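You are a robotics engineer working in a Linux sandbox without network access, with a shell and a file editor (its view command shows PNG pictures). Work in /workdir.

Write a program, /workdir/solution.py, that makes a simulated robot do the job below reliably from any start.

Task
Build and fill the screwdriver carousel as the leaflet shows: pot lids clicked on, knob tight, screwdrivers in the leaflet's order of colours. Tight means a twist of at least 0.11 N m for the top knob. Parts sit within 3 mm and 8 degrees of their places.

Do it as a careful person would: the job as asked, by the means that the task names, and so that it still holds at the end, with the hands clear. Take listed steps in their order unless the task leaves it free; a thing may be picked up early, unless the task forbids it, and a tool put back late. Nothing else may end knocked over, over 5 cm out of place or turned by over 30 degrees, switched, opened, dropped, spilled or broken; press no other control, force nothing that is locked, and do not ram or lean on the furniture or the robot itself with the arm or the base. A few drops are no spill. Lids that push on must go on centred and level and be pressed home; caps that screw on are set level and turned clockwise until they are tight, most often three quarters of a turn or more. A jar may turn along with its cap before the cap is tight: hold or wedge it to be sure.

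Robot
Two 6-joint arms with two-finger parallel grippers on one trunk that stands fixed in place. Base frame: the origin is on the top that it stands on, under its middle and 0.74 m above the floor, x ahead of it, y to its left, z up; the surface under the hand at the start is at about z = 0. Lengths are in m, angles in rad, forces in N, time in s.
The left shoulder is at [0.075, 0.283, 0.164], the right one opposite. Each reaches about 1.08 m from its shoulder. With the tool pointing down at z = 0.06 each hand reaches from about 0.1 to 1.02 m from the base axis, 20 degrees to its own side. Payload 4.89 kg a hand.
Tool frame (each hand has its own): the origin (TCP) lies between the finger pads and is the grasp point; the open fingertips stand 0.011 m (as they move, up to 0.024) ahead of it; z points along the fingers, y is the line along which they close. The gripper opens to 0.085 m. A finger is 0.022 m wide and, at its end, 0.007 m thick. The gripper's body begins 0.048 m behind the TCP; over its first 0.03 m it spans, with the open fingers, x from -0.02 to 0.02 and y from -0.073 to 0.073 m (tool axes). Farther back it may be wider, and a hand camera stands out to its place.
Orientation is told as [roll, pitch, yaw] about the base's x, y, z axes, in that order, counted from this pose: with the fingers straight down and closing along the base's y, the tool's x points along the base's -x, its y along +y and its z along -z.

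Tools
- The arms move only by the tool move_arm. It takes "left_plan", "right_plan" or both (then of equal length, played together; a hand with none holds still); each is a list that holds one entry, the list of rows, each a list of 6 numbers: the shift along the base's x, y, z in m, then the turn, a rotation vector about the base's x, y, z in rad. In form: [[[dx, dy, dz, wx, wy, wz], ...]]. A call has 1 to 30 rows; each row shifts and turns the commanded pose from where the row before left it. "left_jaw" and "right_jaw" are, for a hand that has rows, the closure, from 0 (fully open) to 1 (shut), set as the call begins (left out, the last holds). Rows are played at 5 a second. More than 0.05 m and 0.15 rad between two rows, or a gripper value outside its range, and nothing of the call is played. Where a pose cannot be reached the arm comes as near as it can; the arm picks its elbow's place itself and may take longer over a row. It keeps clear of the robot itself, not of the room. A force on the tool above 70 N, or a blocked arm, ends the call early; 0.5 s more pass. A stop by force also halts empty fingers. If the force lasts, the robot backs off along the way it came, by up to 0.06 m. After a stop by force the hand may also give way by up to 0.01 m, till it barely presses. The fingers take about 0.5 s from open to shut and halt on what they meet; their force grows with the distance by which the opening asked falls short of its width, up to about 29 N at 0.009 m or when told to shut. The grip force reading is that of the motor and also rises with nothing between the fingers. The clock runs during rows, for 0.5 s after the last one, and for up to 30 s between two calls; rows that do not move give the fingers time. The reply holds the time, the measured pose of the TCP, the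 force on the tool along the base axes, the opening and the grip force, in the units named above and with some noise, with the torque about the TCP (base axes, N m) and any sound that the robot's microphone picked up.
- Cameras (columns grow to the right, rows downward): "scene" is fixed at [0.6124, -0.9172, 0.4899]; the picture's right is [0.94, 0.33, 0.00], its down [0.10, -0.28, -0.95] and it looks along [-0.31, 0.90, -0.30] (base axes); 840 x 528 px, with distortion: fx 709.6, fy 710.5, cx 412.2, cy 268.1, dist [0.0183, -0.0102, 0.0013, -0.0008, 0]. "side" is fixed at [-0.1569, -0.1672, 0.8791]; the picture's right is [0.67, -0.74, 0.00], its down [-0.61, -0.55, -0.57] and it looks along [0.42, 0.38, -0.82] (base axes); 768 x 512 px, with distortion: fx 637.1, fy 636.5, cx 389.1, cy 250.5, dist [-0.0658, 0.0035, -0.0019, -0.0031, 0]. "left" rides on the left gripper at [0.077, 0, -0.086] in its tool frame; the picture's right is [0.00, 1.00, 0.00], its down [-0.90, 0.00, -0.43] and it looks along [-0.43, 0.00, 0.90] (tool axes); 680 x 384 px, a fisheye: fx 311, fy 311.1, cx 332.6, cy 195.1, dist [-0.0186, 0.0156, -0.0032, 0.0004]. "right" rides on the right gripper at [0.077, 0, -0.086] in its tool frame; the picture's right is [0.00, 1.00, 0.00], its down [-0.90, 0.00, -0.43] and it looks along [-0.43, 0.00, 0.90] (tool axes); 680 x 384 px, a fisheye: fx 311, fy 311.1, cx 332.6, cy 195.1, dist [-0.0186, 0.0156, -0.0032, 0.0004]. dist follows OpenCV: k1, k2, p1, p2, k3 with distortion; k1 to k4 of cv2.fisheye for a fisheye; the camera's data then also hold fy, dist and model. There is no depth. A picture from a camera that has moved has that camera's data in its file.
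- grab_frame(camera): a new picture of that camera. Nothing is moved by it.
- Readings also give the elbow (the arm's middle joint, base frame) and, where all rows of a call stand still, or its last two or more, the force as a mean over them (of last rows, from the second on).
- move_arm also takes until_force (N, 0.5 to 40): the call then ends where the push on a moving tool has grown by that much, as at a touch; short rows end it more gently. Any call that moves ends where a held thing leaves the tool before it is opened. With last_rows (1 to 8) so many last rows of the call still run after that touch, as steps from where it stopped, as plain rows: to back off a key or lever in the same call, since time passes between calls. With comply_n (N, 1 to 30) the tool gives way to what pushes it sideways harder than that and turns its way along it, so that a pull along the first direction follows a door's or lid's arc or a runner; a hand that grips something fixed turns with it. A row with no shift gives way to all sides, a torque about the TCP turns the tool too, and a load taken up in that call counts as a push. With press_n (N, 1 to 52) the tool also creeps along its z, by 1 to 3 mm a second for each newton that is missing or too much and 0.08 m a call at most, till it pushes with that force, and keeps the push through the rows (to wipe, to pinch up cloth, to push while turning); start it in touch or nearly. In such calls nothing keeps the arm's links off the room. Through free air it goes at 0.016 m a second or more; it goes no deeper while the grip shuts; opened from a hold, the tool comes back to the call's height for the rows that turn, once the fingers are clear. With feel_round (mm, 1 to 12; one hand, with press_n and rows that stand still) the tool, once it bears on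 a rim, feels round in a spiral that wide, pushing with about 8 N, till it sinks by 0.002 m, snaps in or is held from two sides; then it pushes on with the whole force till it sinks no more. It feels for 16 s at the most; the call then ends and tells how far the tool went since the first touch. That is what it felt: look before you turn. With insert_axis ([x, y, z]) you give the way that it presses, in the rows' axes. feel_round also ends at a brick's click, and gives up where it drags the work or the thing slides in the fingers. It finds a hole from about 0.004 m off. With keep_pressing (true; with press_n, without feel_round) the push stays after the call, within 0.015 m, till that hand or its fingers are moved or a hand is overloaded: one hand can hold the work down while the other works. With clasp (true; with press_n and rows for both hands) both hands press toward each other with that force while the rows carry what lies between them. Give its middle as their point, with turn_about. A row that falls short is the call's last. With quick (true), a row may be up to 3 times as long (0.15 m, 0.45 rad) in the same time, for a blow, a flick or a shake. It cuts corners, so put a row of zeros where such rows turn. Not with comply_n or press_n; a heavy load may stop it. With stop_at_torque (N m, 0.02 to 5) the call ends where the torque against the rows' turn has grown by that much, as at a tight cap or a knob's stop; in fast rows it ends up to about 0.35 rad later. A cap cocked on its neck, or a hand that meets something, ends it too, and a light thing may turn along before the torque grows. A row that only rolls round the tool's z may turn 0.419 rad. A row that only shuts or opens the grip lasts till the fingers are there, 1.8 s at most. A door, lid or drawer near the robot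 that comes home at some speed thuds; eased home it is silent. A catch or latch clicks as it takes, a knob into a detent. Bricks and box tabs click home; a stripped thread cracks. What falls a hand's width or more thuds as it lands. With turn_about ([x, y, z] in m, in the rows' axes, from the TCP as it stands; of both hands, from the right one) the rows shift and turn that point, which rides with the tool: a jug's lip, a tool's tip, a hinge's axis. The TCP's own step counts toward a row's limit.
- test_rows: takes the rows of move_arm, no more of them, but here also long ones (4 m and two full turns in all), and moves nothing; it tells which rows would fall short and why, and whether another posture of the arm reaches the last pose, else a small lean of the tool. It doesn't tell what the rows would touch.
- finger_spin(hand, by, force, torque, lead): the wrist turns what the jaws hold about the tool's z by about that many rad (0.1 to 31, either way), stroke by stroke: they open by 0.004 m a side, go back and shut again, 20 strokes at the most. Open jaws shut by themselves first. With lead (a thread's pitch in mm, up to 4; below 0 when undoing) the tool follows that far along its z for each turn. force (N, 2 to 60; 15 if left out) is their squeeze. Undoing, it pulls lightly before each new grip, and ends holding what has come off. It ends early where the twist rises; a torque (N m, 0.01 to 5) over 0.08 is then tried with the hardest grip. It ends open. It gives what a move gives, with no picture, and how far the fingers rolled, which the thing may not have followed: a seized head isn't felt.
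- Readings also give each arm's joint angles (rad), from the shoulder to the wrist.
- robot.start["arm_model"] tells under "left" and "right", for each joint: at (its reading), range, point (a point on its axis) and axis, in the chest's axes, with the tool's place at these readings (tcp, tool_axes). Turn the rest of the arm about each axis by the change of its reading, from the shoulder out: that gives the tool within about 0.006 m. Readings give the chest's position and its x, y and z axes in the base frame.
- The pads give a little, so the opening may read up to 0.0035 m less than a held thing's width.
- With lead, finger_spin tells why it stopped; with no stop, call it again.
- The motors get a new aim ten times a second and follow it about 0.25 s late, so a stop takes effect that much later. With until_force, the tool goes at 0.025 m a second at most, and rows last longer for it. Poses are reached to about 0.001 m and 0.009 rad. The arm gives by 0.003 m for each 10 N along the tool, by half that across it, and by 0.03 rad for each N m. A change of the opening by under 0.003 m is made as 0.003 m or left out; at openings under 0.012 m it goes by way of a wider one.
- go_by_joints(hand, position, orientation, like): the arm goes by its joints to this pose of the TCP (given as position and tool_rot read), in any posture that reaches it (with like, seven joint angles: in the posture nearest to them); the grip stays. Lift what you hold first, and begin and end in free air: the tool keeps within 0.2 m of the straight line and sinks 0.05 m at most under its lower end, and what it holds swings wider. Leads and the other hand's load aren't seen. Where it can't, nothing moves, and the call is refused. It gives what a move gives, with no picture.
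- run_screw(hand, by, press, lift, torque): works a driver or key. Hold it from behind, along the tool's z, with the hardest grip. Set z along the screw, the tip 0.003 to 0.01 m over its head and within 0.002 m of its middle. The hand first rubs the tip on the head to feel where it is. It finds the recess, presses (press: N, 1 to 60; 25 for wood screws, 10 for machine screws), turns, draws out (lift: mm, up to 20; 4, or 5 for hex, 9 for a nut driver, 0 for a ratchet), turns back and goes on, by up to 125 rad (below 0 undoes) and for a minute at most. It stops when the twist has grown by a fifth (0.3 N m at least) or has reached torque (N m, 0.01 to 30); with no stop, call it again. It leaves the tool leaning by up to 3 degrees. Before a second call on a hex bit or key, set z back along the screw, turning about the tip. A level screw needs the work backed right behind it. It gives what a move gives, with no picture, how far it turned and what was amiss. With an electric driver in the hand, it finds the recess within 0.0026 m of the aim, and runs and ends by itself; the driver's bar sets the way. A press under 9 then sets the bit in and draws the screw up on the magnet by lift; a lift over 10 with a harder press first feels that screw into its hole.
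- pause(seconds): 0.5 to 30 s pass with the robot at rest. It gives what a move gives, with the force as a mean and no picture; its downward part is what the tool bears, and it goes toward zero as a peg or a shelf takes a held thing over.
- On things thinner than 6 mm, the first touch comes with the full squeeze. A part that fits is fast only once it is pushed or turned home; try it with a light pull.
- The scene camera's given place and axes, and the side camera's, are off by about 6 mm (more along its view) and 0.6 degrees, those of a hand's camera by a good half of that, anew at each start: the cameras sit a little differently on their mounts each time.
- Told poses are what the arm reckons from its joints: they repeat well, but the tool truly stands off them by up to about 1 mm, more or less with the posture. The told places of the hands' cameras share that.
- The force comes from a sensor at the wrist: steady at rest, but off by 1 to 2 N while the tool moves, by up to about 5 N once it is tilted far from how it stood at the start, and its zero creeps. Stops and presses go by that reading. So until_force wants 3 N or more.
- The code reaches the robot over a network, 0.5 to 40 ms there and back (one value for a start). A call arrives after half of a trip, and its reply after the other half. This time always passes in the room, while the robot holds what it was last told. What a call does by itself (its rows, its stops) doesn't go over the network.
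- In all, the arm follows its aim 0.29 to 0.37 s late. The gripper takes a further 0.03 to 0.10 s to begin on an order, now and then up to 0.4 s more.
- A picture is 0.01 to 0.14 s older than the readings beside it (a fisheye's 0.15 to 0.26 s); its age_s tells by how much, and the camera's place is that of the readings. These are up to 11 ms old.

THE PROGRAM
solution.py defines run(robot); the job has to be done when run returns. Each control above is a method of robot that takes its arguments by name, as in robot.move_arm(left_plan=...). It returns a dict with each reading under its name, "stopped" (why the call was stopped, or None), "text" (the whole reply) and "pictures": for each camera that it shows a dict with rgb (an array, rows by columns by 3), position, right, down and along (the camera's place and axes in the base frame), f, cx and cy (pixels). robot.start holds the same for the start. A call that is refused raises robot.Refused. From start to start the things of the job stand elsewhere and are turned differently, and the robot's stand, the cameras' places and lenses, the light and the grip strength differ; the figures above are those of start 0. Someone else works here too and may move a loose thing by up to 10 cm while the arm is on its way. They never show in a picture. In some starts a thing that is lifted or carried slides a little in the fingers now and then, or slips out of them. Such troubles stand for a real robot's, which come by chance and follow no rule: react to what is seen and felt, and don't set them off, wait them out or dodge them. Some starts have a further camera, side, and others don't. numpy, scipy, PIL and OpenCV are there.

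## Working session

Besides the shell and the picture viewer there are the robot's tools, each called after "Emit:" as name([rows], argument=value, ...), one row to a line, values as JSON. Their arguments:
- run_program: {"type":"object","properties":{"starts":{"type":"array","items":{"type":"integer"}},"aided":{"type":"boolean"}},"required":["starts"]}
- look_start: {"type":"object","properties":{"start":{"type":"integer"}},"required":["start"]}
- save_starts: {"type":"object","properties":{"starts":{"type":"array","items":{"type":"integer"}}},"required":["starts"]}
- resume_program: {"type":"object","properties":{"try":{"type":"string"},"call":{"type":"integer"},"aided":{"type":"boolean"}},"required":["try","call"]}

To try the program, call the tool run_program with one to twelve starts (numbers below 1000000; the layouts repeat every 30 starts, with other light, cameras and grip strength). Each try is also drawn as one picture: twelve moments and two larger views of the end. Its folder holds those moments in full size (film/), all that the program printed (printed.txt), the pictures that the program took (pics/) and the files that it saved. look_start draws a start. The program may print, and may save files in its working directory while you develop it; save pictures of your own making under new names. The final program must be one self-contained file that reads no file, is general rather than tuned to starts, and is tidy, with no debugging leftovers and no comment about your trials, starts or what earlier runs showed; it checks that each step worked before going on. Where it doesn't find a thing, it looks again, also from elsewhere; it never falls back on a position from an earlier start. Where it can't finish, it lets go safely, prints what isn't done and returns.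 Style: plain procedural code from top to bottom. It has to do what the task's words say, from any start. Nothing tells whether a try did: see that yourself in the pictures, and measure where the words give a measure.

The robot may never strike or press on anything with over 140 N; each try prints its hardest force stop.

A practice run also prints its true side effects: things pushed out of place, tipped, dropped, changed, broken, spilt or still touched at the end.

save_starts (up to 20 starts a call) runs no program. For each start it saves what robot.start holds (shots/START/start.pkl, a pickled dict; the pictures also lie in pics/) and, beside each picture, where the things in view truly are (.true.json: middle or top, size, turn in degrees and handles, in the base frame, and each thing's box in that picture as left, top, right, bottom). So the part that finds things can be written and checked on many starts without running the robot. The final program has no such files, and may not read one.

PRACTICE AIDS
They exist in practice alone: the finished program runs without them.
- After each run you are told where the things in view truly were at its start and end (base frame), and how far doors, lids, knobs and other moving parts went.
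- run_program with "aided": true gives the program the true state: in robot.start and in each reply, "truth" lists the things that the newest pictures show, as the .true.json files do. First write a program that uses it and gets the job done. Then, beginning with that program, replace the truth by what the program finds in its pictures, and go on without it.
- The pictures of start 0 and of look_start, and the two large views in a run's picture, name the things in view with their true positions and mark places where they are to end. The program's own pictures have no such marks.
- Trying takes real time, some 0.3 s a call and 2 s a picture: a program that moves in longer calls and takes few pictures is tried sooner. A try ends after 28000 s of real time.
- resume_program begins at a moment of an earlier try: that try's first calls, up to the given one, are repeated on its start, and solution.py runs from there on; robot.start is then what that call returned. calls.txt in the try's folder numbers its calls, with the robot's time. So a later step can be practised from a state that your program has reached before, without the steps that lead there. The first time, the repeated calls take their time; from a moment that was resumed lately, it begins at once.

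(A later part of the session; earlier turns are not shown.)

View /workdir/v/a.png

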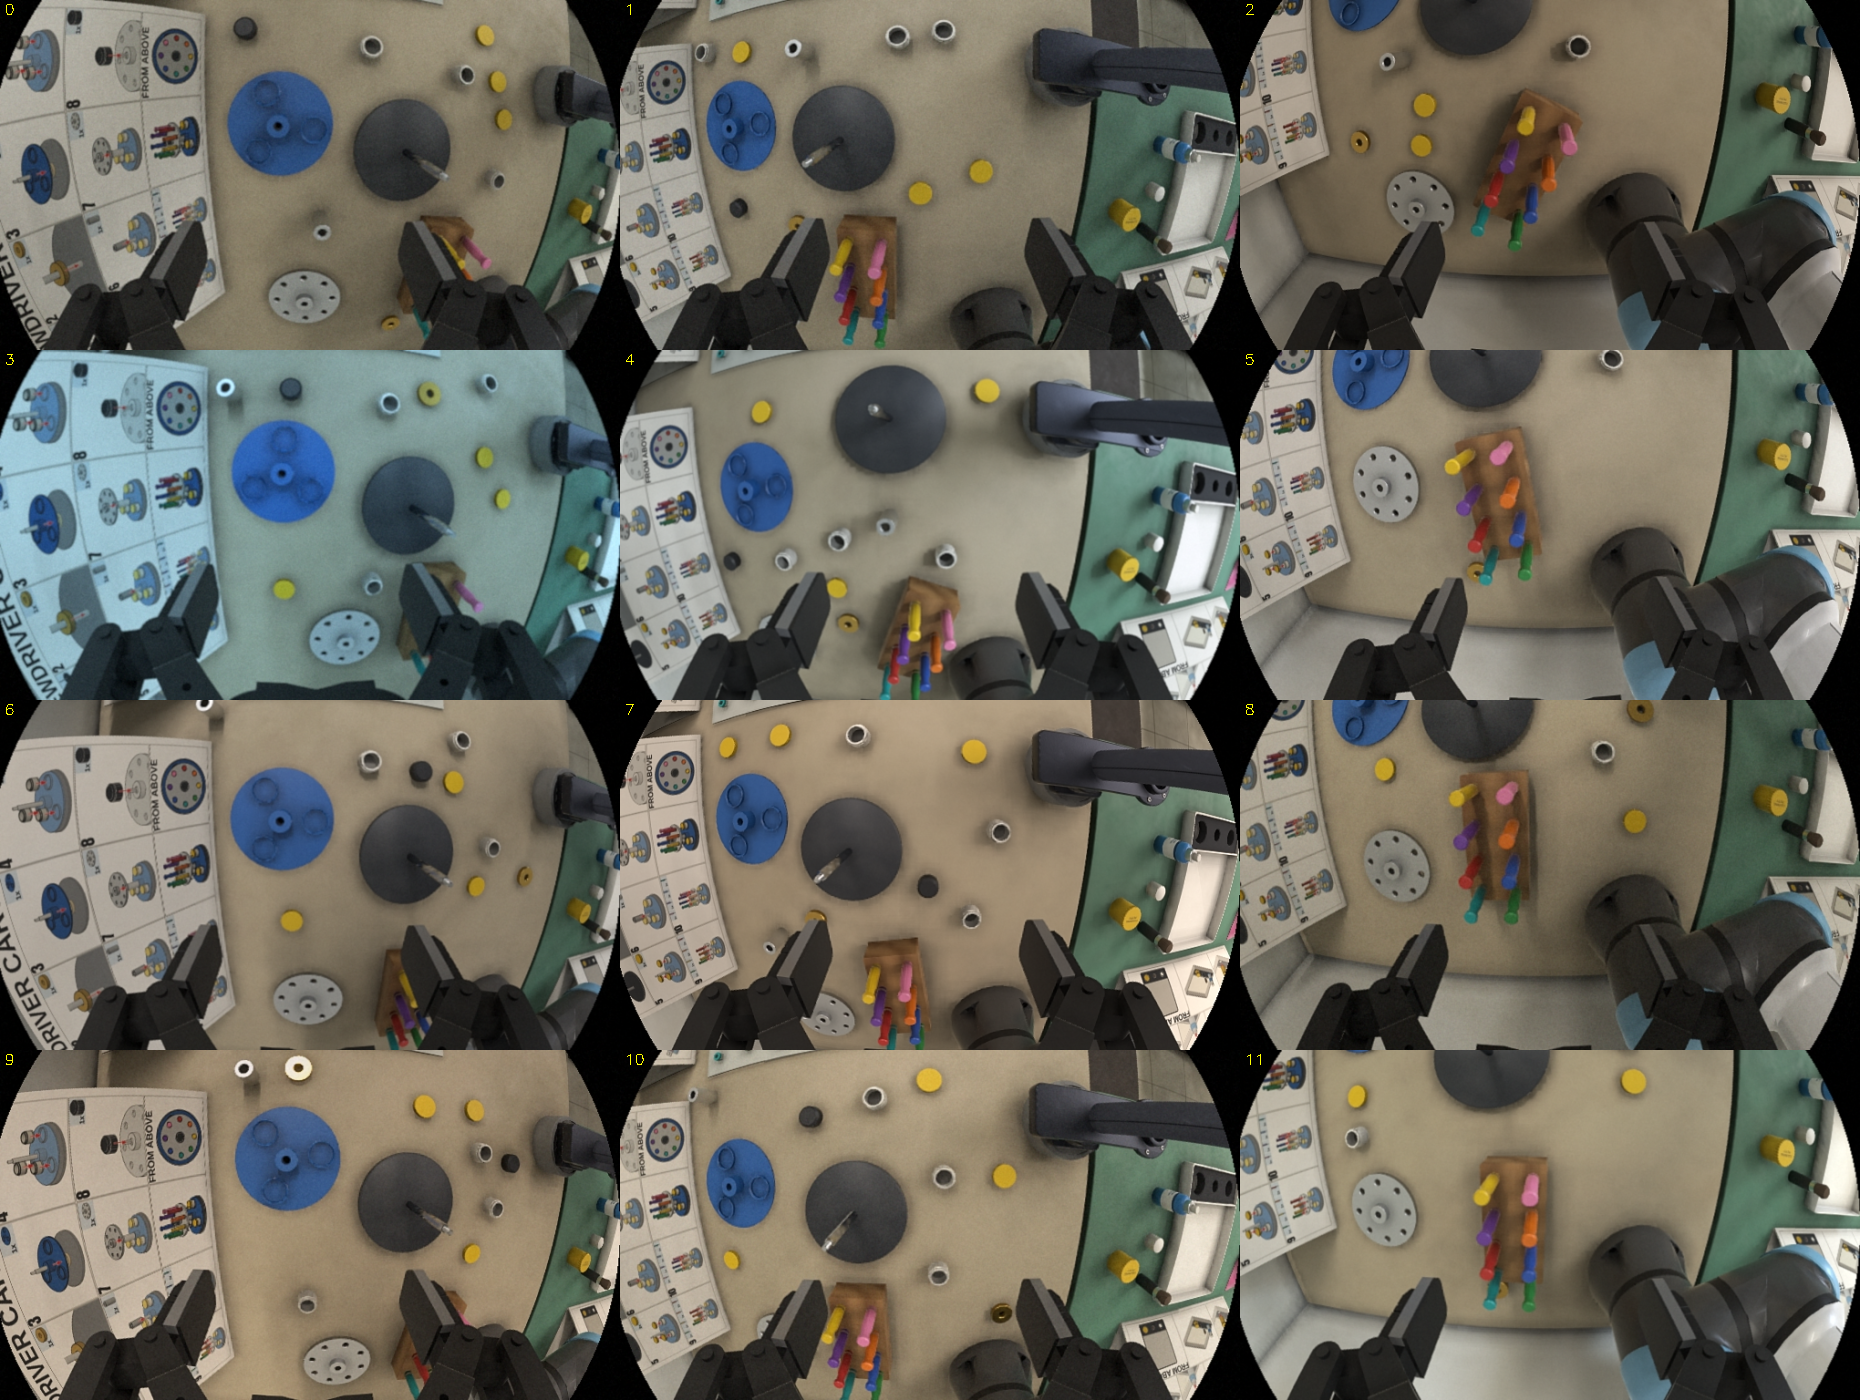

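```bash
cd /workdir && mkdir -p src && cat > vis0.py <<'E'
import numpy as np, cv2, pickle, json
from scipy.spatial.transform import Rotation
from scipy.optimize import least_squares
np.set_printoptions(precision=2,suppress=True,linewidth=170)
MM=.001
DOWN=np.diag([-1.,1,-1])
def prep(raw,width=0.085):
    u,_,v=np.linalg.svd(np.array([raw['right'],raw['down'],raw['along']],float))
    pic=dict(raw,told=(np.array(raw['position'],float),u@v))
    remount(pic,np.zeros(6))
    rgb=cv2.GaussianBlur(raw['rgb'].astype(np.float32),(0,0),0.7)
    rows,cols=np.indices(rgb.shape[:2])
    clear=(np.hypot(cols-raw['cx'],rows-raw['cy'])<1.03*raw['f']).astype(np.uint8)
    clear[:2]=clear[-2:]=0
    cam=dict(raw,eye=np.array([.077,0,-.086]),axes=np.array([[0,1,0],[-.902,0,-.431],[-.431,0,.902]]))
    h=width/2; tip=0.011+0.05715*(np.sqrt(1-(width/0.1143-0.092)**2)-0.759)
    for s in (-1,1):
        for box in ([(.013,h-.003,tip+.004),(.013,h+.016,tip+.004),(.013,h-.003,tip-.04),(.013,h+.016,tip-.04)],
                    [(.021,h-.003,tip-.032),(.021,h+.026,tip-.032),(.021,.075,-.05),(.021,.075,-.07),(.021,.004,-.05)]):
            P=np.array([(x*k,y*s,z) for x,y,z in box for k in (-1,1)])
            cv2.fillConvexPoly(clear,cv2.convexHull(project(cam,P).astype(np.int32)),0)
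    clear[365:]=0
    pic['clear']=clear
    pic['img']=rgb
    g=np.stack(np.meshgrid(np.arange(.08,.52,.01),np.arange(-.1,.5,.01),[0]),-1).reshape(-1,3)
    c,ok=sample(pic,project(pic,g))
    pic['table']=np.median(c[ok],0)
    pic['img']=rgb/pic['table'].astype(np.float32)
    return pic
def remount(pic,m):
    eye,axes=pic['told']
    pic['eye']=eye+m[:3]@axes; pic['axes']=Rotation.from_rotvec(m[3:6]).as_matrix().T@axes
def project(pic,P):
    q=(np.asarray(P)-pic['eye'])@pic['axes'].T
    r=np.hypot(q[...,0],q[...,1])+1e-12; t=np.arctan2(r,q[...,2]); k=pic['dist']; s=t*t
    d=t*(1+s*(k[0]+s*(k[1]+s*(k[2]+s*k[3]))))/r
    return np.stack([pic['f']*d*q[...,0]+pic['cx'],pic['fy']*d*q[...,1]+pic['cy']],-1)
def sample(pic,uv):
    m=uv.reshape(-1,uv.shape[-2],2).astype(np.float32)
    c=cv2.remap(pic['img'],m,None,cv2.INTER_LINEAR); ok=cv2.remap(pic['clear'],m,None,cv2.INTER_NEAREST)>0
    return c.reshape(uv.shape[:-1]+(3,)),ok.reshape(uv.shape[:-1])
def trace(pic,base,rims,reach,axes=np.eye(3)):
    out=[]
    for rim in rims:
        n=int(np.clip(rim[0][0]*1.5,28,90)); a=np.arange(n)*2*np.pi/n
        d=np.c_[np.cos(a),np.sin(a),0*a]
        L=np.array([(r*d+[0,0,z])*MM for r,z in rim])
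        uv=project(pic,base+L@axes.T)
        t=np.roll(uv[0],1,0)-np.roll(uv[0],-1,0); nr=np.c_[t[:,1],-t[:,0]]; nr/=np.linalg.norm(nr,axis=1)[:,None]
        nr*=np.sign(((uv[0]-uv[0].mean(0))*nr).sum())
        k=(uv*nr).sum(2).argmax(0); i=np.arange(n); L=L[k,i]; uv=uv[k,i]
        s=np.arange(-reach-1.5,reach+1.6,.5)
        c,ok=sample(pic,uv[:,None]+s[:,None]*nr[:,None])
        g=np.linalg.norm(c[:,4:]-c[:,:-4],axis=2); s=s[2:-2]
        j=g[:,1:-1].argmax(1)+1; lo,mid,hi=g[i,j-1],g[i,j],g[i,j+1]
        off=s[j]+.25*np.clip((lo-hi)/(lo-2*mid+hi-1e-9),-1,1)
        keep=ok.all(1)&(mid>.15)&(mid>=lo)&(mid>=hi)
        out.append((L[keep],(uv+off[:,None]*nr)[keep],nr[keep]))
    return [np.concatenate(x) for x in zip(*out)]
RIMS={'foot':[[(70,10),(70,1),(68.5,12)]],'turntable':[[(68,4),(68,0)]],'disc':[[(58,8),(58,0)]]}
def calibrate(pics,where,verbose=False):
    names=list(where); x=np.r_[np.zeros(7),np.ravel([where[n][:2] for n in names])]
    w=np.r_[[1/.004]*3,[1/.007]*3,1/.001,[0]*(2*len(names))]*1.0
    for reach in (8,5,3,2,2):
        obs=[]
        for p in pics:
            remount(p,x)
            for k,n in enumerate(names):
                b=np.r_[x[7+2*k:9+2*k],x[6]]
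                if np.linalg.norm(p['eye'][:2]-b[:2])>.22: continue
                L,uv,nr=trace(p,b,RIMS[n],reach)
                if len(L)>10: obs.append((p,k,L,uv,nr))
        def res(y):
            for p in pics: remount(p,y)
            return np.concatenate([((project(p,np.r_[y[7+2*k:9+2*k],y[6]]+L)-uv)*nr).sum(1) for p,k,L,uv,nr in obs]+[y*w])
        f=least_squares(res,x,loss='cauchy',f_scale=reach/5,x_scale=1e-3,max_nfev=10); x=f.x
    for p in pics: remount(p,x)
    return x,np.median(np.abs(f.fun))
def truth(s):
    T={}
    for c in ('scene','side','left','right'):
        try: th=json.load(open(f'shots/{s%30}/pics/000_{c}.true.json'))['things']
        except FileNotFoundError: continue
        for t in th:
            l=T.setdefault(t['name'],[])
            if not any(np.allclose(t['centre'],u['centre']) for u in l): l.append(t)
    return T
if __name__=='__main__':
    import time
    for s in range(12):
        t0=time.time()
        pics=[prep(p) for p in pickle.load(open(f'runs/006_start{s}/survey.pkl','rb'))]; T=truth(s)
        W={k:np.array(T[n][0]['centre'][:2]) for k,n in (('foot','carousel foot'),('turntable','lower turntable'),('disc','holder disc'))}
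        x,r=calibrate(pics,W)
        print(s,x[:3]*1e3,np.degrees(x[3:6]),'z %.1f res %.2f'%(x[6]*1e3,r),(x[7:]-np.ravel(list(W.values())))*1e3,'t%.1f'%(time.time()-t0),pics[1]['table'].round(),pics[4]['table'].round())
        np.save(f'v/cal{s}.npy',x)
    cv2.imwrite('v/a.png',(pics[1]['rgb'][:,:,::-1]*(0.5+0.5*pics[1]['clear'][...,None])+60*(1-pics[1]['clear'][...,None])).astype(np.uint8))
    print({k for s in range(30) for k in truth(s)}, [truth(s)['carousel foot'][0]['foot_top_z'][0] for s in range(30)])
E
python3 vis0.py
```

```text
0 [ 0.33 -0.82  7.42] [-0.19  0.12 -0.21] z -2.5 res 0.20 [ 0.04 -0.32 -0.28 -0.21 -0.15  0.84] t0.4 [122. 114.  97.] [106.  99.  83.]
1 [-1.79  1.78  7.9 ] [-0.32  0.4  -0.17] z 0.1 res 0.17 [ 0.72 -1.35 -0.07 -1.26  2.05  0.8 ] t0.3 [119. 112.  97.] [127. 118. 100.]
2 [ 3.28 -1.01  1.7 ] [-0.18 -0.17 -0.15] z 0.0 res 0.16 [ 0.7  -1.33  0.64 -1.45  0.97 -0.92] t0.3 [124. 110.  88.] [110.  96.  76.]
3 [-3.08  2.98 -2.92] [ 0.09  0.29 -0.03] z -0.1 res 0.19 [-0.12  1.54 -0.8   1.95 -0.6   1.62] t0.3 [118. 144. 143.] [109. 130. 130.]
4 [ 1.91 -0.97  1.07] [-0.26 -0.25  0.03] z -0.2 res 0.18 [ 1.57 -0.58  1.34 -1.36  1.5  -0.64] t0.3 [141. 137. 122.] [119. 114. 100.]
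5 [-5.9  -4.19 -4.35] [-0.02 -0.12 -0.14] z -0.2 res 0.15 [-1.15  0.14 -0.43  0.31 -0.17  1.39] t0.3 [130. 119. 102.] [137. 124. 108.]
6 [-2.15 -3.97 -1.34] [-0.39 -0.36 -0.38] z -2.4 res 0.18 [-0.39 -0.5  -0.17 -0.9  -0.01  0.31] t0.3 [132. 121. 104.] [133. 121. 103.]
7 [ 0.17 -0.5   2.46] [-0.57 -0.38  0.12] z -0.2 res 0.16 [-0.29  0.33 -0.21 -0.   -0.38  1.29] t0.2 [133. 117.  97.] [136. 118.  98.]
8 [ 3.91 -3.08 -1.74] [-0.07  0.09 -0.07] z -2.2 res 0.16 [-0.58 -0.2  -0.12 -0.07 -0.85  1.42] t0.3 [129. 119.  98.] [122. 110.  90.]
9 [-1.09 -1.12  1.22] [-0.43 -0.01 -0.18] z -1.0 res 0.16 [ 0.28 -1.23  0.12 -0.85  0.6  -0.56] t0.3 [149. 131. 106.] [143. 124. 100.]
10 [ 2.06 -4.01  5.63] [-0.14  0.01  0.35] z -1.7 res 0.16 [-0.89 -0.38 -0.75 -0.52 -0.21  0.29] t0.3 [158. 144. 118.] [155. 138. 114.]
11 [ 1.29 -1.69  5.74] [-0.01 -0.14 -0.41] z 0.1 res 0.14 [0.5  0.54 1.15 0.41 1.21 0.92] t0.3 [143. 132. 110.] [147. 135. 108.]
{'blue screwdriver', 'purple screwdriver', 'green screwdriver', 'lower turntable', 'orange screwdriver', 'column', 'teal screwdriver', 'pink screwdriver', 'thrust bearing', 'red screwdriver', 'holder disc', 'carousel foot', 'yellow screwdriver', 'screw pot'} [0.0, 0.0, 0.0, 0.0, 0.0, 0.0, 0.0, 0.0, 0.0, 0.0, 0.0, 0.0, 0.0, 0.0, 0.0, 0.0, 0.0, 0.0, 0.0, 0.0, 0.0, 0.0, 0.0, 0.0, 0.0, 0.0, 0.0, 0.0, 0.0, 0.0]
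```

View /workdir/v/a.png

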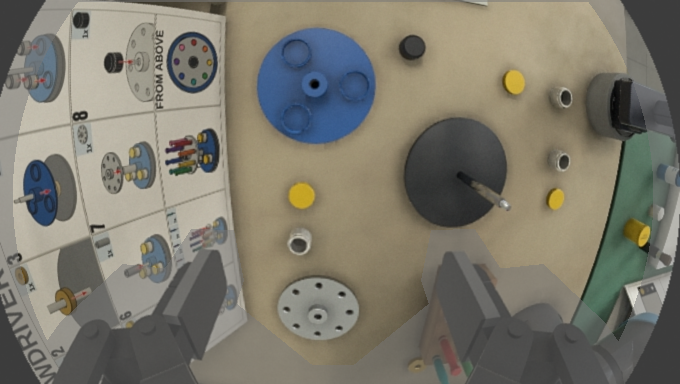

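```bash
cd /workdir && cat > st1.py <<'E'
from vis0 import *
import warnings; warnings.simplefilter('ignore')
def load(s):
    pics=[prep(p) for p in pickle.load(open(f'runs/006_start{s}/survey.pkl','rb'))]; x=np.load(f'v/cal{s}.npy')
    for p in pics: remount(p,x)
    return pics,x
def top(pics,c,z,half,res):
    a=np.arange(-half,half+res/2,res); X,Y=np.meshgrid(c[0]+a,c[1]+a); P=np.stack([X,Y,0*X+z],-1)
    L=[]
    for p in pics:
        v,ok=sample(p,project(p,P)); d=P-p['eye']
        ok&=np.hypot(d[...,0],d[...,1])<-0.8*d[...,2]
        v[~ok]=np.nan; L.append(v)
    return np.nanmedian(L,0),np.isfinite(np.array(L)[...,0]).sum(0)
if __name__=='__main__':
  rows=[]; C={}
  for s in range(12):
    pics,x=load(s); T=truth(s); row=[]
    for n,z in [('thrust bearing',9),('screw pot',24),('column',49)]+[(c+' screwdriver',114) for c in 'red orange yellow green teal blue purple pink'.split()]+[('carousel foot',12),('lower turntable',4),('holder disc',8)]:
        for t in T[n]:
            big=n[-4:] in('foot','able','disc')
            im,k=top(pics,t['centre'],z*MM+x[6],.08 if big else .025,.002 if big else .000625)
            row.append(im); r=np.hypot(*(np.indices(im.shape[:2])-40))*(2 if big else .625)
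            zones={'thrust bearing':[(0,3),(8,14)],'screw pot':[(0,7),(10.5,12.5)],'column':[(0,3),(6.5,9.5)]}.get(n,[(25,55)] if big else [(0,4)])
            for zn in zones: C.setdefault((n,zn),[]).append(np.nanmedian(im[(r>=zn[0])&(r<zn[1])],0))
    rows.append(np.hstack((row+[row[0]*0]*3)[:16]))
  cv2.imwrite('v/a.png',cv2.resize(np.clip(np.nan_to_num(np.vstack(rows))*120,0,255).astype(np.uint8)[:,:,::-1],None,fx=1.3,fy=1.3))
  for k,v in C.items(): print(k,np.nanmedian(v,0),np.nanmin(v,0),np.nanmax(v,0))
E
python3 st1.py
```

```text
('thrust bearing', (0, 3)) [0.28 0.24 0.15] [0.24 0.18 0.05] [0.43 0.63 0.67]
('thrust bearing', (8, 14)) [1.05 0.93 0.51] [0.81 0.72 0.39] [1.31 1.15 0.69]
('screw pot', (0, 7)) [0.4  0.43 0.47] [0.3  0.32 0.33] [0.53 0.55 0.61]
('screw pot', (10.5, 12.5)) [1.16 1.23 1.35] [0.98 1.04 1.14] [1.32 1.4  1.53]
('column', (0, 3)) [0.28 0.29 0.29] [0.21 0.21 0.22] [0.33 0.33 0.36]
('column', (6.5, 9.5)) [1.31 1.39 1.57] [1.1  1.2  1.34] [1.46 1.58 1.83]
('red screwdriver', (0, 4)) [1.14 0.42 0.45] [1.06 0.4  0.43] [1.29 0.46 0.5 ]
('orange screwdriver', (0, 4)) [1.37 0.79 0.38] [1.24 0.71 0.34] [1.6  0.94 0.5 ]
('yellow screwdriver', (0, 4)) [1.4  1.28 0.36] [1.3  1.2  0.32] [1.54 1.41 0.4 ]
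('green screwdriver', (0, 4)) [0.4  0.95 0.61] [0.37 0.84 0.55] [0.45 1.12 0.72]
('teal screwdriver', (0, 4)) [0.32 1.02 1.2 ] [0.3  0.93 1.08] [0.33 1.16 1.35]
('blue screwdriver', (0, 4)) [0.36 0.61 1.36] [0.33 0.57 1.22] [0.41 0.69 1.58]
('purple screwdriver', (0, 4)) [0.71 0.5  1.24] [0.65 0.45 1.13] [0.81 0.57 1.43]
('pink screwdriver', (0, 4)) [1.41 0.9  1.36] [1.21 0.76 1.17] [1.64 1.1  1.63]
('carousel foot', (25, 55)) [0.42 0.47 0.56] [0.4  0.44 0.54] [0.45 0.5  0.6 ]
('lower turntable', (25, 55)) [0.35 0.62 1.16] [0.3  0.56 1.09] [0.38 0.67 1.23]
('holder disc', (25, 55)) [1.12 1.23 1.38] [1.03 1.13 1.27] [1.16 1.28 1.46]
```

View /workdir/v/a.png

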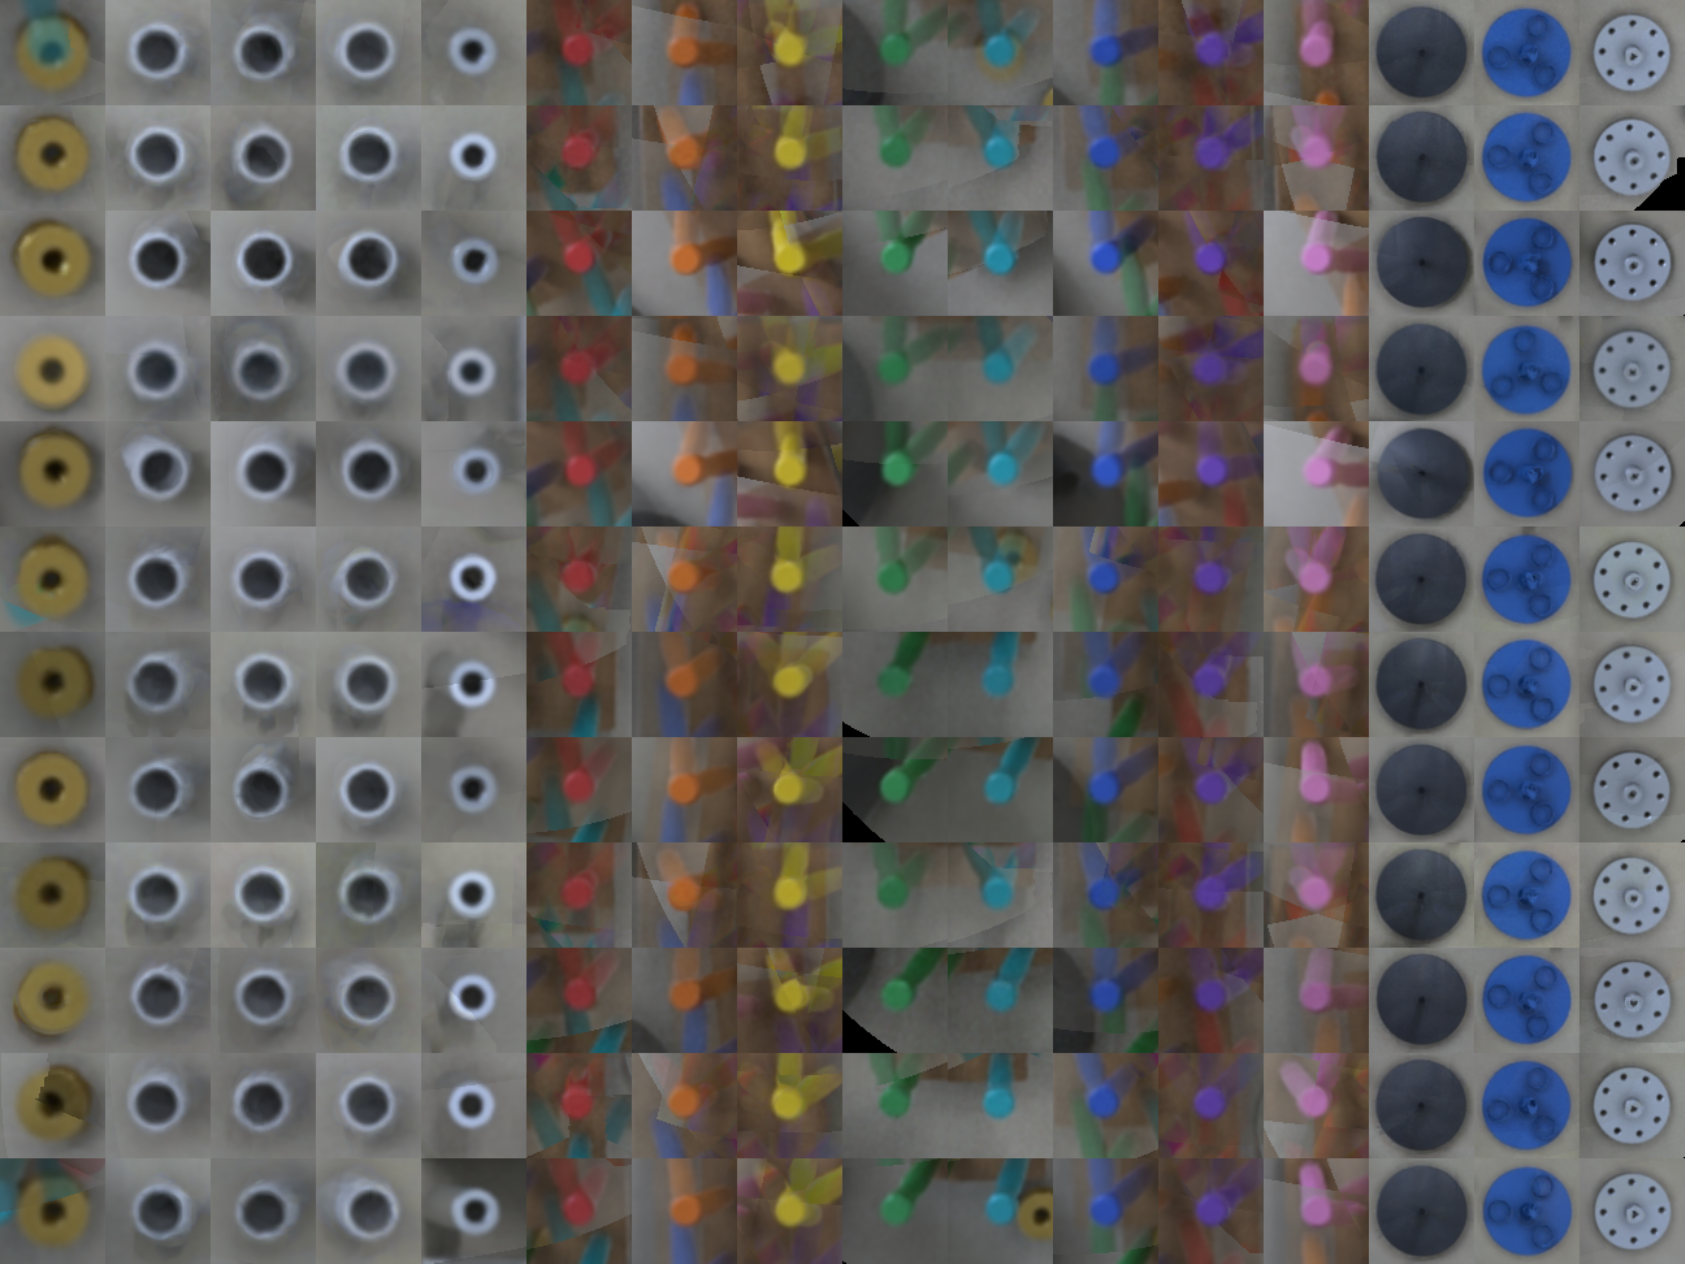

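```bash
cd /workdir && cat > st2.py <<'E'
from st1 import *
import time,sys
PAINT={'table':((1,1,1),.030,.45,1.5),'grey':((1.15,1.24,1.4),.028,.85,9),'dark':((.4,.43,.48),.3,0,.68),'slate':((.42,.47,.56),.05,0,.8),
 'brass':((1.05,.93,.51),.075,.4,9),
 'red':((1.14,.42,.45),.09,.35,9),'orange':((1.37,.79,.38),.07,.55,9),'yellow':((1.4,1.28,.36),.075,.5,9),'green':((.4,.95,.61),.1,.3,9),
 'teal':((.32,1.02,1.2),.08,.35,9),'blue':((.36,.62,1.26),.09,.3,9),'purple':((.71,.5,1.24),.08,.35,9),'pink':((1.41,.9,1.36),.07,.55,9)}
COL='green yellow orange red pink purple blue teal'.split()
SIGNS={'foot':[(12,15,66,'slate',1),(6,76,84,'slate',0)],
 'turntable':[(4,20,65,'blue',1),(2,73,81,'blue',0)],
 'disc':[(8,18,38,'grey',1),(8,51,56,'grey',1),(4,64,72,'table',1)],
 'bearing':[(9,8,15,'brass',1),(9,0,3.5,'dark',1),(4,22,26,'table',1)],
 'lid':[(9,5,13,'yellow',1),(9,0,5,'yellow',1),(4,20,24,'table',1)],
 'knob':[(17,0,11,'dark',1),(3,0,11,'dark',1),(9,22,26,'table',1)],
 'pot':[(24,0,8,'dark',1),(24,10.5,13,'grey',1),(12,23,27,'table',1)],
 'column':[(49,0,3.5,'dark',1),(49,6.5,10,'grey',1),(49,13,16,'dark',0),(24,0,6,'dark',0),(0,24,30,'table',1)]}
for c in COL: SIGNS[c]=[(114,0,6,c,1),(84,0,4,c,1),(56,0,4,c,1),(114,10,14,c,0)]
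def likeness(pic,name):
    if name not in pic:
        ref,tol,lo,hi=PAINT[name]; s=pic['img'].sum(2)+1e-3
        d=np.linalg.norm(pic['img']/s[...,None]-np.float32(ref)/sum(ref),axis=2)/tol
        pic[name]=(np.clip(2.5-2*d,0,1)*np.clip((s/3-lo)/.15+.5,0,1)*np.clip((hi-s/3)/.15+.5,0,1)).astype(np.float32)
    return pic[name]
def evidence(pic,kind,xs,ys,z0):
    res=(xs[1]-xs[0])/MM; X,Y=np.meshgrid(xs,ys); score=np.ones(X.shape,np.float32)
    for z,r0,r1,paint,want in SIGNS[kind]:
        P=np.stack([X,Y,0*X+z0+z*MM],-1)
        uv=project(pic,P).astype(np.float32)
        n=int(r1/res); r=np.hypot(*(np.indices((2*n+1,2*n+1))-n))*res; k=((r>=r0)&(r<=r1)).astype(np.float32); k/=k.sum()
        ok=cv2.remap(pic['clear'],uv,None,cv2.INTER_NEAREST).astype(np.float32)
        v=cv2.remap(likeness(pic,paint),uv,None,cv2.INTER_LINEAR)
        v=v if want else 1-v
        seen=cv2.filter2D(ok,-1,k)
        score*=cv2.filter2D(v*ok,-1,k)/np.maximum(seen,.7)
    return score
def scan(pics,kind,xs,ys,z0):
    E=np.sort([evidence(p,kind,xs,ys,z0) for p in pics],0)
    return E[-3:].mean(0)
def peaks(E,xs,ys,n,gap):
    E=E.copy(); out=[]; X,Y=np.meshgrid(xs,ys)
    for _ in range(n):
        i=np.unravel_index(E.argmax(),E.shape); out.append((float(E[i]),np.array([X[i],Y[i]]))); E[np.hypot(X-X[i],Y-Y[i])<gap]=0
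    return out
NAME={'foot':'carousel foot','turntable':'lower turntable','disc':'holder disc','bearing':'thrust bearing','pot':'screw pot','column':'column'}
if __name__=='__main__':
  for s in map(int,sys.argv[1:]):
    pics,x=load(s); T=truth(s); t0=time.time(); o=[]
    for kind in SIGNS:
        big=kind in('foot','turntable','disc'); res=.004 if big else .0015
        xs,ys=np.arange(0,.64,res),np.arange(-.2,.62,res)
        n=3 if kind in('pot','lid') else 1
        pk=peaks(scan(pics,kind,xs,ys,x[6]),xs,ys,n+1,.07 if big else .02)
        tr=T.get(NAME.get(kind,kind+' screwdriver'),[])
        err=max(min(np.linalg.norm(p-t['centre'][:2]) for t in tr) for v,p in pk[:n])*1e3 if tr else 0
        o.append('%s %d/%d%s'%(kind[:4],pk[n-1][0]*100,pk[n][0]*100,' E%.0f'%err if err>3 else ''))
    print(s,' '.join(o),'%.0fs'%(time.time()-t0),flush=True)
E
python3 st2.py 0 1 2 3 4 5 > v/o1.txt & python3 st2.py 6 7 8 9 10 11 > v/o2.txt; wait; cat v/o1.txt v/o2.txt
```

```text
0 foot 98/58 turn 99/27 disc 0/0 E694 bear 0/0 E679 lid 0/0 knob 0/0 pot 0/0 E286 colu 0/0 E569 gree 49/0 yell 77/29 oran 26/0 red 38/0 pink 84/0 purp 72/0 blue 66/37 teal 56/0 10s
1 foot 97/59 turn 99/27 E4 disc 0/0 E761 bear 0/0 E565 lid 0/0 knob 0/0 pot 0/0 E229 colu 0/0 E379 gree 62/0 E4 yell 80/32 oran 45/0 E4 red 58/0 pink 84/0 purp 62/0 blue 68/37 E3 teal 37/0 8s
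2 foot 97/60 turn 99/26 disc 0/0 E713 bear 0/0 E682 lid 0/0 knob 0/0 pot 0/0 E270 colu 0/0 E537 gree 47/0 yell 64/29 oran 14/0 E3 red 51/0 pink 76/0 E3 purp 75/0 blue 43/37 teal 58/3 9s
3 foot 97/64 E4 turn 99/27 disc 0/0 E646 bear 0/0 E298 lid 0/0 knob 0/0 pot 0/0 E203 colu 0/0 E539 gree 54/0 yell 85/31 oran 25/0 E3 red 58/0 pink 86/0 purp 66/0 blue 55/36 teal 51/1 9s
4 foot 94/60 E3 turn 99/28 disc 0/0 E710 bear 0/0 E595 lid 0/0 knob 0/0 pot 0/0 E418 colu 0/0 E405 gree 37/0 yell 77/29 oran 22/0 red 61/0 pink 70/1 purp 74/0 blue 40/39 E290 teal 59/4 9s
5 foot 99/61 turn 99/28 disc 0/0 E647 bear 0/0 E692 lid 0/0 knob 0/0 pot 0/0 E266 colu 0/0 E498 gree 40/0 yell 83/31 oran 43/0 E3 red 40/0 pink 84/0 purp 77/1 blue 47/36 teal 30/1 8s
6 foot 97/60 turn 99/27 disc 0/0 E701 bear 0/0 E347 lid 0/0 knob 0/0 pot 0/0 E258 colu 0/0 E554 gree 19/0 E4 yell 87/31 oran 11/0 E4 red 29/0 pink 82/0 purp 73/0 blue 54/36 teal 29/0 10s
7 foot 98/61 turn 99/26 disc 0/0 E720 bear 0/0 E544 lid 0/0 knob 0/0 pot 0/0 E302 colu 0/0 E609 gree 14/0 E5 yell 79/25 oran 18/0 E4 red 29/0 pink 83/0 purp 65/1 blue 40/37 E3 teal 28/1 E3 8s
8 foot 96/56 turn 98/28 disc 0/0 E676 bear 0/0 E326 lid 0/0 knob 0/0 pot 0/0 E238 colu 0/0 E392 gree 49/0 yell 81/32 oran 39/0 red 51/0 pink 84/0 purp 72/2 blue 59/33 teal 30/0 9s
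9 foot 97/57 turn 98/27 disc 0/0 E696 bear 0/0 E452 lid 0/0 knob 0/0 pot 0/0 E289 colu 0/0 E512 gree 25/0 yell 80/31 E3 oran 3/0 red 47/0 pink 81/0 E3 purp 72/0 blue 54/36 teal 32/0 9s
10 foot 97/61 turn 99/27 E4 disc 0/0 E702 bear 0/0 E491 lid 0/0 knob 0/0 pot 0/0 E297 colu 0/0 E517 gree 49/0 yell 81/24 oran 51/0 E4 red 35/0 pink 82/0 purp 83/3 blue 61/36 teal 16/0 E3 9s
11 foot 97/62 turn 99/26 disc 0/0 E682 bear 0/0 E707 lid 0/0 knob 0/0 pot 0/0 E235 colu 0/0 E569 gree 27/0 yell 82/32 oran 26/0 red 46/0 pink 83/2 purp 70/1 blue 61/35 teal 34/0 9s
```

```bash
cd /workdir && cat > st3.py <<'E'
from st1 import *
COL='green yellow orange red pink purple blue teal'.split()
C={}
def hsv(c): return cv2.cvtColor((c/np.float32([.91,.98,1.11])).reshape(1,-1,3),cv2.COLOR_RGB2HSV)[0]
for s in range(12):
    pics,x=load(s); T=truth(s)
    def add(k,c,z,r,steep=.8,a=None):
        a=np.arange(12)*np.pi/6; P=np.c_[c[0]+r*MM*np.cos(a),c[1]+r*MM*np.sin(a),0*a+z*MM+x[6]]
        for p in pics:
            d=P[0]-p['eye']
            if np.hypot(d[0],d[1])>-steep*d[2]: continue
            v,ok=sample(p,project(p,P))
            if ok.all(): C.setdefault(k,[]).append(hsv(np.median(v,0))[0])
    for c in COL:
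        t=T[c+' screwdriver'][0]['centre']; add(c+'top',t,114,3); add(c+'side',t,80,2); add(c+'low',t,58,2)
    m=np.mean([T[c+' screwdriver'][0]['centre'] for c in COL],0); add('wood',m,44,5)
    t=T['thrust bearing'][0]['centre']; add('brass',t,9,11); add('bhole',t,9,2); add('btable',t,4,25); add('btable2',t,4,22)
    for t in T['screw pot']: t=t['centre']; add('potin',t,24,5); add('potrim',t,24,11.5); add('ptable',t,12,25)
    t=T['column'][0]['centre']; add('chole',t,49,2); add('ctop',t,49,8); add('cside',t,20,3)
    add('foot',T['carousel foot'][0]['centre'],12,45); add('disc',T['holder disc'][0]['centre'],8,30); add('dtable',T['holder disc'][0]['centre'],4,68); add('tt',T['lower turntable'][0]['centre'],4,45)
for k,v in C.items():
    v=np.array(v); 
    if k[:3]=='red': v[:,0]=(v[:,0]+180)%360-180
    q=np.percentile(v,[4,25,50,75,96],axis=0); print('%-11s'%k,len(v),q[:,0].round(),q[:,1],q[:,2])
E
python3 st3.py
```

```text
greentop    17 [130. 132. 133. 134. 134.] [0.52 0.53 0.54 0.56 0.57] [0.86 0.94 0.96 0.99 1.13]
greenside   23 [115. 124. 126. 130. 132.] [0.53 0.55 0.58 0.6  0.62] [0.53 0.57 0.62 0.76 0.83]
greenlow    27 [ 95. 104. 110. 126. 223.] [0.48 0.54 0.55 0.59 0.66] [0.41 0.45 0.53 0.64 1.13]
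yellowtop   39 [47. 48. 48. 49. 49.] [0.75 0.77 0.78 0.79 0.81] [1.36 1.49 1.53 1.6  1.68]
yellowside  45 [46. 47. 47. 48. 49.] [0.73 0.81 0.84 0.86 0.88] [1.06 1.16 1.3  1.43 1.6 ]
yellowlow   57 [45. 46. 46. 47. 48.] [0.72 0.82 0.84 0.85 0.89] [0.92 1.08 1.17 1.29 1.53]
orangetop   30 [22. 23. 24. 24. 25.] [0.73 0.77 0.77 0.79 0.79] [1.34 1.44 1.5  1.55 1.74]
orangeside  35 [22. 24. 24. 25. 25.] [0.75 0.84 0.86 0.88 0.91] [0.88 0.94 1.05 1.25 1.44]
orangelow   45 [ 21.  23.  24.  24. 331.] [0.41 0.82 0.84 0.88 0.9 ] [0.67 0.73 0.89 1.07 1.42]
redtop      26 [1. 2. 2. 2. 3.] [0.65 0.67 0.68 0.69 0.7 ] [1.15 1.21 1.25 1.3  1.44]
redside     38 [1. 3. 4. 5. 6.] [0.64 0.72 0.75 0.77 0.79] [0.73 0.85 0.97 1.03 1.25]
redlow      43 [-25.   5.   6.   7.   8.] [0.58 0.72 0.76 0.78 0.81] [0.6  0.69 0.77 0.88 1.05]
pinktop     30 [327. 329. 330. 332. 337.] [0.39 0.4  0.41 0.41 0.43] [1.35 1.49 1.55 1.6  1.79]
pinkside    41 [330. 334. 337. 342. 346.] [0.4  0.42 0.44 0.45 0.47] [0.95 1.06 1.22 1.41 1.62]
pinklow     50 [ 47. 335. 338. 345. 349.] [0.4  0.44 0.45 0.46 0.49] [0.79 0.97 1.13 1.31 1.52]
purpletop   35 [266. 266. 267. 268. 272.] [0.47 0.53 0.54 0.55 0.57] [0.92 1.06 1.1  1.15 1.3 ]
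purpleside  47 [268. 272. 274. 276. 281.] [0.42 0.52 0.54 0.56 0.58] [0.58 0.67 0.8  0.86 1.15]
purplelow   51 [ 48. 276. 278. 281. 293.] [0.41 0.48 0.51 0.54 0.7 ] [0.45 0.58 0.65 0.75 1.58]
bluetop     25 [222. 223. 224. 224. 225.] [0.63 0.66 0.68 0.68 0.7 ] [1.08 1.16 1.22 1.26 1.46]
blueside    31 [224. 225. 226. 228. 233.] [0.52 0.61 0.65 0.68 0.72] [0.63 0.69 0.77 0.92 1.13]
bluelow     33 [227. 229. 233. 239. 246.] [0.38 0.45 0.51 0.57 0.64] [0.45 0.51 0.57 0.72 0.91]
tealtop     18 [179. 181. 182. 183. 184.] [0.65 0.67 0.68 0.69 0.7 ] [0.99 1.04 1.08 1.13 1.22]
tealside    25 [176. 178. 180. 181. 182.] [0.55 0.63 0.7  0.72 0.75] [0.65 0.74 0.77 0.82 0.95]
teallow     32 [ 45. 174. 176. 178. 181.] [0.44 0.51 0.58 0.62 0.66] [0.46 0.54 0.6  0.67 0.87]
wood        47 [ 23.  29.  30.  31. 299.] [0.26 0.45 0.47 0.49 0.54] [0.65 0.74 0.77 0.85 0.94]
brass       43 [41. 41. 42. 43. 59.] [0.32 0.59 0.6  0.61 0.63] [0.88 1.07 1.16 1.23 1.86]
bhole       46 [34. 38. 40. 41. 45.] [0.29 0.5  0.6  0.78 0.9 ] [0.2  0.28 0.36 0.45 0.52]
btable      42 [35. 37. 39. 41. 48.] [0.15 0.17 0.19 0.2  0.23] [0.86 0.93 1.02 1.1  1.25]
btable2     42 [35. 37. 39. 40. 47.] [0.17 0.19 0.2  0.22 0.24] [0.81 0.88 0.97 1.05 1.19]
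potin       156 [ 27.  37.  45.  54. 165.] [0.02 0.05 0.06 0.09 0.12] [0.32 0.39 0.43 0.49 0.63]
potrim      154 [ 21.  34.  39.  50. 248.] [0.01 0.03 0.05 0.07 0.11] [1.04 1.17 1.27 1.34 1.51]
ptable      160 [34. 37. 38. 40. 43.] [0.16 0.18 0.19 0.2  0.22] [0.92 1.06 1.15 1.22 1.32]
chole       41 [ 31.  38.  44.  51. 161.] [0.04 0.1  0.17 0.21 0.27] [0.18 0.24 0.28 0.37 0.43]
ctop        40 [ 41. 110. 196. 224. 291.] [0.01 0.02 0.02 0.04 0.07] [1.13 1.24 1.33 1.66 2.33]
cside       46 [ 32.  39.  42.  74. 312.] [0.01 0.03 0.12 0.17 0.23] [0.43 0.91 1.   1.17 1.48]
foot        45 [172. 215. 221. 225. 230.] [0.04 0.07 0.09 0.11 0.12] [0.47 0.49 0.51 0.52 0.57]
disc        32 [ 69. 147. 201. 211. 221.] [0.01 0.03 0.03 0.05 0.06] [1.1  1.21 1.27 1.31 1.38]
dtable      27 [36. 37. 38. 40. 43.] [0.18 0.19 0.19 0.2  0.24] [0.89 1.03 1.09 1.12 1.21]
tt          36 [215. 217. 217. 218. 218.] [0.56 0.6  0.63 0.66 0.67] [0.96 1.01 1.06 1.11 1.18]
```

```bash
cd /workdir && python3 - <<'E'
s=open('st2.py').read()
a=s.index("PAINT="); b=s.index("COL=")
s=s[:a]+'''PAINT={'bare':(38,13,.10,.31,.55,1.8),'grey':(0,999,-1,.14,.9,9),'dark':(0,999,-1,9,-1,.68),'slate':(0,999,-1,.2,-1,.8),
 'brass':(42,9,.4,.74,.5,9),'red':(3,11,.55,9,.4,9),'orange':(24,8,.67,9,.55,9),'yellow':(48,9,.66,9,.6,9),'green':(125,32,.38,9,.3,9),
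 'teal':(180,20,.42,9,.35,9),'blue':(226,22,.35,9,.35,9),'purple':(276,22,.35,9,.35,9),'pink':(336,19,.3,.56,.65,9)}
'''+s[b:]
s=s.replace("'table'","'bare'")
a=s.index("        ref,tol"); b=s.index("    return pic[name]")
s=s[:a]+'''        hue,span,s0,s1,v0,v1=PAINT[name]
        h,s,v=cv2.split(cv2.cvtColor(pic['img']/np.float32([.91,.98,1.11]),cv2.COLOR_RGB2HSV))
        m=np.minimum.reduce([(span-abs((h-hue+180)%360-180))/6,(s-s0)/.06,(s1-s)/.06,(v-v0)/.15,(v1-v)/.15])
        pic[name]=np.clip(m+.5,0,1)
'''+s[b:]
s=s.replace("score*=cv2.filter2D(v*ok,-1,k)/np.maximum(seen,.7)","score*=np.clip((cv2.filter2D(v*ok,-1,k)/np.maximum(seen,.7)-.2)/.75,0,1)")
open('st2.py','w').write(s)
E
python3 st2.py 0 1 2 3 4 5 > v/o1.txt & python3 st2.py 6 7 8 9 10 11 > v/o2.txt; wait; cat v/o1.txt v/o2.txt
```

```text
0 foot 100/78 E4 turn 100/18 E7 disc 100/30 bear 79/8 lid 97/5 knob 100/51 pot 99/10 colu 91/22 gree 73/0 yell 85/31 oran 84/0 red 86/0 pink 91/0 purp 88/0 blue 83/25 teal 79/0 10s
1 foot 100/75 turn 100/18 E7 disc 100/29 bear 100/6 lid 97/9 knob 100/54 pot 93/13 colu 86/23 gree 76/0 E3 yell 85/33 oran 83/0 E3 red 91/0 pink 88/0 E4 purp 85/0 blue 85/26 E3 teal 52/0 9s
2 foot 100/70 E5 turn 100/17 E8 disc 100/28 bear 100/6 lid 100/5 knob 100/54 pot 96/12 colu 92/19 gree 66/0 yell 83/30 oran 82/0 red 86/0 E4 pink 87/0 E4 purp 87/0 E3 blue 67/25 teal 69/2 8s
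3 foot 100/81 E4 turn 100/19 E6 disc 100/30 bear 100/4 lid 98/5 knob 100/47 pot 89/10 colu 83/24 gree 87/0 yell 92/33 oran 80/0 red 87/0 pink 92/0 purp 81/0 blue 86/25 teal 72/1 9s
4 foot 96/75 E4 turn 100/19 E8 disc 100/33 bear 100/10 lid 72/5 knob 100/56 pot 95/12 colu 92/31 gree 64/0 yell 80/31 oran 81/0 red 86/0 pink 82/0 purp 87/0 blue 70/29 teal 78/3 9s
5 foot 100/76 turn 100/18 E7 disc 100/30 bear 94/11 lid 100/10 knob 100/51 pot 94/10 colu 93/22 gree 77/0 yell 87/33 oran 86/0 red 89/0 pink 88/0 purp 93/0 blue 79/23 teal 42/2 9s
6 foot 100/78 E4 turn 100/18 E6 disc 100/29 bear 100/6 lid 100/9 knob 100/71 pot 88/12 colu 74/29 gree 29/0 yell 91/33 oran 85/0 red 58/0 pink 88/0 purp 88/0 blue 70/24 teal 51/0 10s
7 foot 100/77 E4 turn 100/18 E5 disc 100/29 E3 bear 100/5 lid 94/7 knob 100/47 pot 92/12 colu 90/27 gree 23/0 E3 yell 86/26 oran 86/0 red 78/0 pink 88/0 purp 89/0 blue 75/26 E3 teal 46/1 8s
8 foot 99/70 E4 turn 100/19 E6 disc 100/30 E4 bear 98/7 lid 95/9 knob 100/74 pot 86/13 colu 86/23 gree 84/0 yell 85/33 oran 87/0 red 92/0 pink 89/0 purp 84/0 blue 86/25 teal 48/0 8s
9 foot 100/78 E5 turn 100/17 E8 disc 100/30 E4 bear 100/4 lid 97/5 knob 100/72 pot 89/12 colu 99/28 gree 50/0 yell 83/33 E3 oran 82/0 E4 red 83/0 E3 pink 86/0 E3 purp 88/0 blue 78/25 teal 54/0 9s
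10 foot 100/76 E3 turn 100/19 E7 disc 100/29 E3 bear 99/6 lid 71/11 knob 100/56 pot 96/11 colu 94/21 gree 66/0 yell 86/24 oran 89/0 red 57/0 E3 pink 87/0 purp 93/0 blue 81/24 teal 21/0 8s
11 foot 100/79 turn 100/17 E6 disc 100/30 bear 53/10 lid 99/7 knob 100/50 pot 93/10 colu 26/20 gree 43/0 yell 87/33 oran 85/0 red 79/0 pink 88/0 purp 90/0 blue 80/28 teal 56/0 9s
```

```bash
cd /workdir && cat > st4.py <<'E'
from st2 import *
def U(a): a=np.radians(a); return np.stack([np.cos(a),np.sin(a),0*a],-1)
def turn_of(pic,c,orbit,radii,fold,cap):
    t=np.arange(0,360,.5); ring=U(np.arange(0,360,10.)); mid=c+orbit*MM*U(t)[:,None]; e=0
    for r in radii:
        a,ok=sample(pic,project(pic,mid+(r-.7)*MM*ring)); b,ok2=sample(pic,project(pic,mid+(r+.7)*MM*ring))
        e=e+(np.minimum(np.linalg.norm(a-b,axis=2),cap)*(ok&ok2)).mean(1)
    e=e.reshape(fold,-1).sum(0); return t[e.argmax()],e.max()/np.median(e)
maps=[]
PAINT['floor']=(38,11,.145,.33,.5,1.8)
for s in range(12):
    pics,x=load(s); T=truth(s); o=[]
    for n,z,orb,rad,fold,off,cap in (('lower turntable',8,44,(14.7,17.2),3,30,.15),('holder disc',8,45,(4.5,),8,0,.3)):
        t=T[n][0]; p=min(pics,key=lambda p:np.linalg.norm(project(p,t['centre'])-[333,130]))
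        k=1 if fold==3 else 2
        a,q=turn_of(p,np.r_[x[7+2*k:9+2*k],x[6]+z*MM],orb,rad,fold,cap); w=360/fold
        o.append('%.1f q%.2f'%((a-t['yaw']-off+w/2)%w-w/2,q))
    print(s,o,end='; ')
    X,Y=np.meshgrid(np.arange(-.15,.8,.005),np.arange(-.35,.7,.005)); P=np.stack([X,Y,0*X],-1); V=[];N=0
    for p in pics:
        uv=project(p,P).astype(np.float32); d=P-p['eye']
        ok=(cv2.remap(p['clear'],uv,None,cv2.INTER_NEAREST)>0)&(np.hypot(d[...,0],d[...,1])<-1.5*d[...,2])
        V.append(cv2.remap(likeness(p,'floor'),uv,None,cv2.INTER_LINEAR)*ok); N=N+ok
    m=np.sum(V,0)/np.maximum(N,1)
    maps.append(np.dstack([(N>0)*.3,m>.4,m])[::-1])
im=np.vstack([np.hstack(maps[i:i+6]) for i in (0,6)]); cv2.imwrite('v/a.png',cv2.resize((im*255).astype(np.uint8),None,fx=1.5,fy=1.5))
E
python3 st4.py
```

```text
0 ['0.0 q2.98', '0.5 q3.86']; 1 ['0.5 q3.42', '4.0 q3.28']; 2 ['0.0 q4.74', '0.0 q4.11']; 3 ['-1.0 q2.64', '0.5 q4.62']; 4 ['0.0 q4.68', '0.0 q4.47']; 5 ['-1.0 q3.89', '-0.5 q4.20']; 6 ['-2.0 q3.61', '0.5 q4.53']; 7 ['-1.0 q4.74', '-0.5 q4.33']; 8 ['2.0 q3.18', '0.5 q4.32']; 9 ['-2.5 q3.23', '-0.5 q4.04']; 10 ['0.0 q3.65', '0.5 q4.14']; 11 ['-1.5 q4.41', '0.0 q4.46']; 
```

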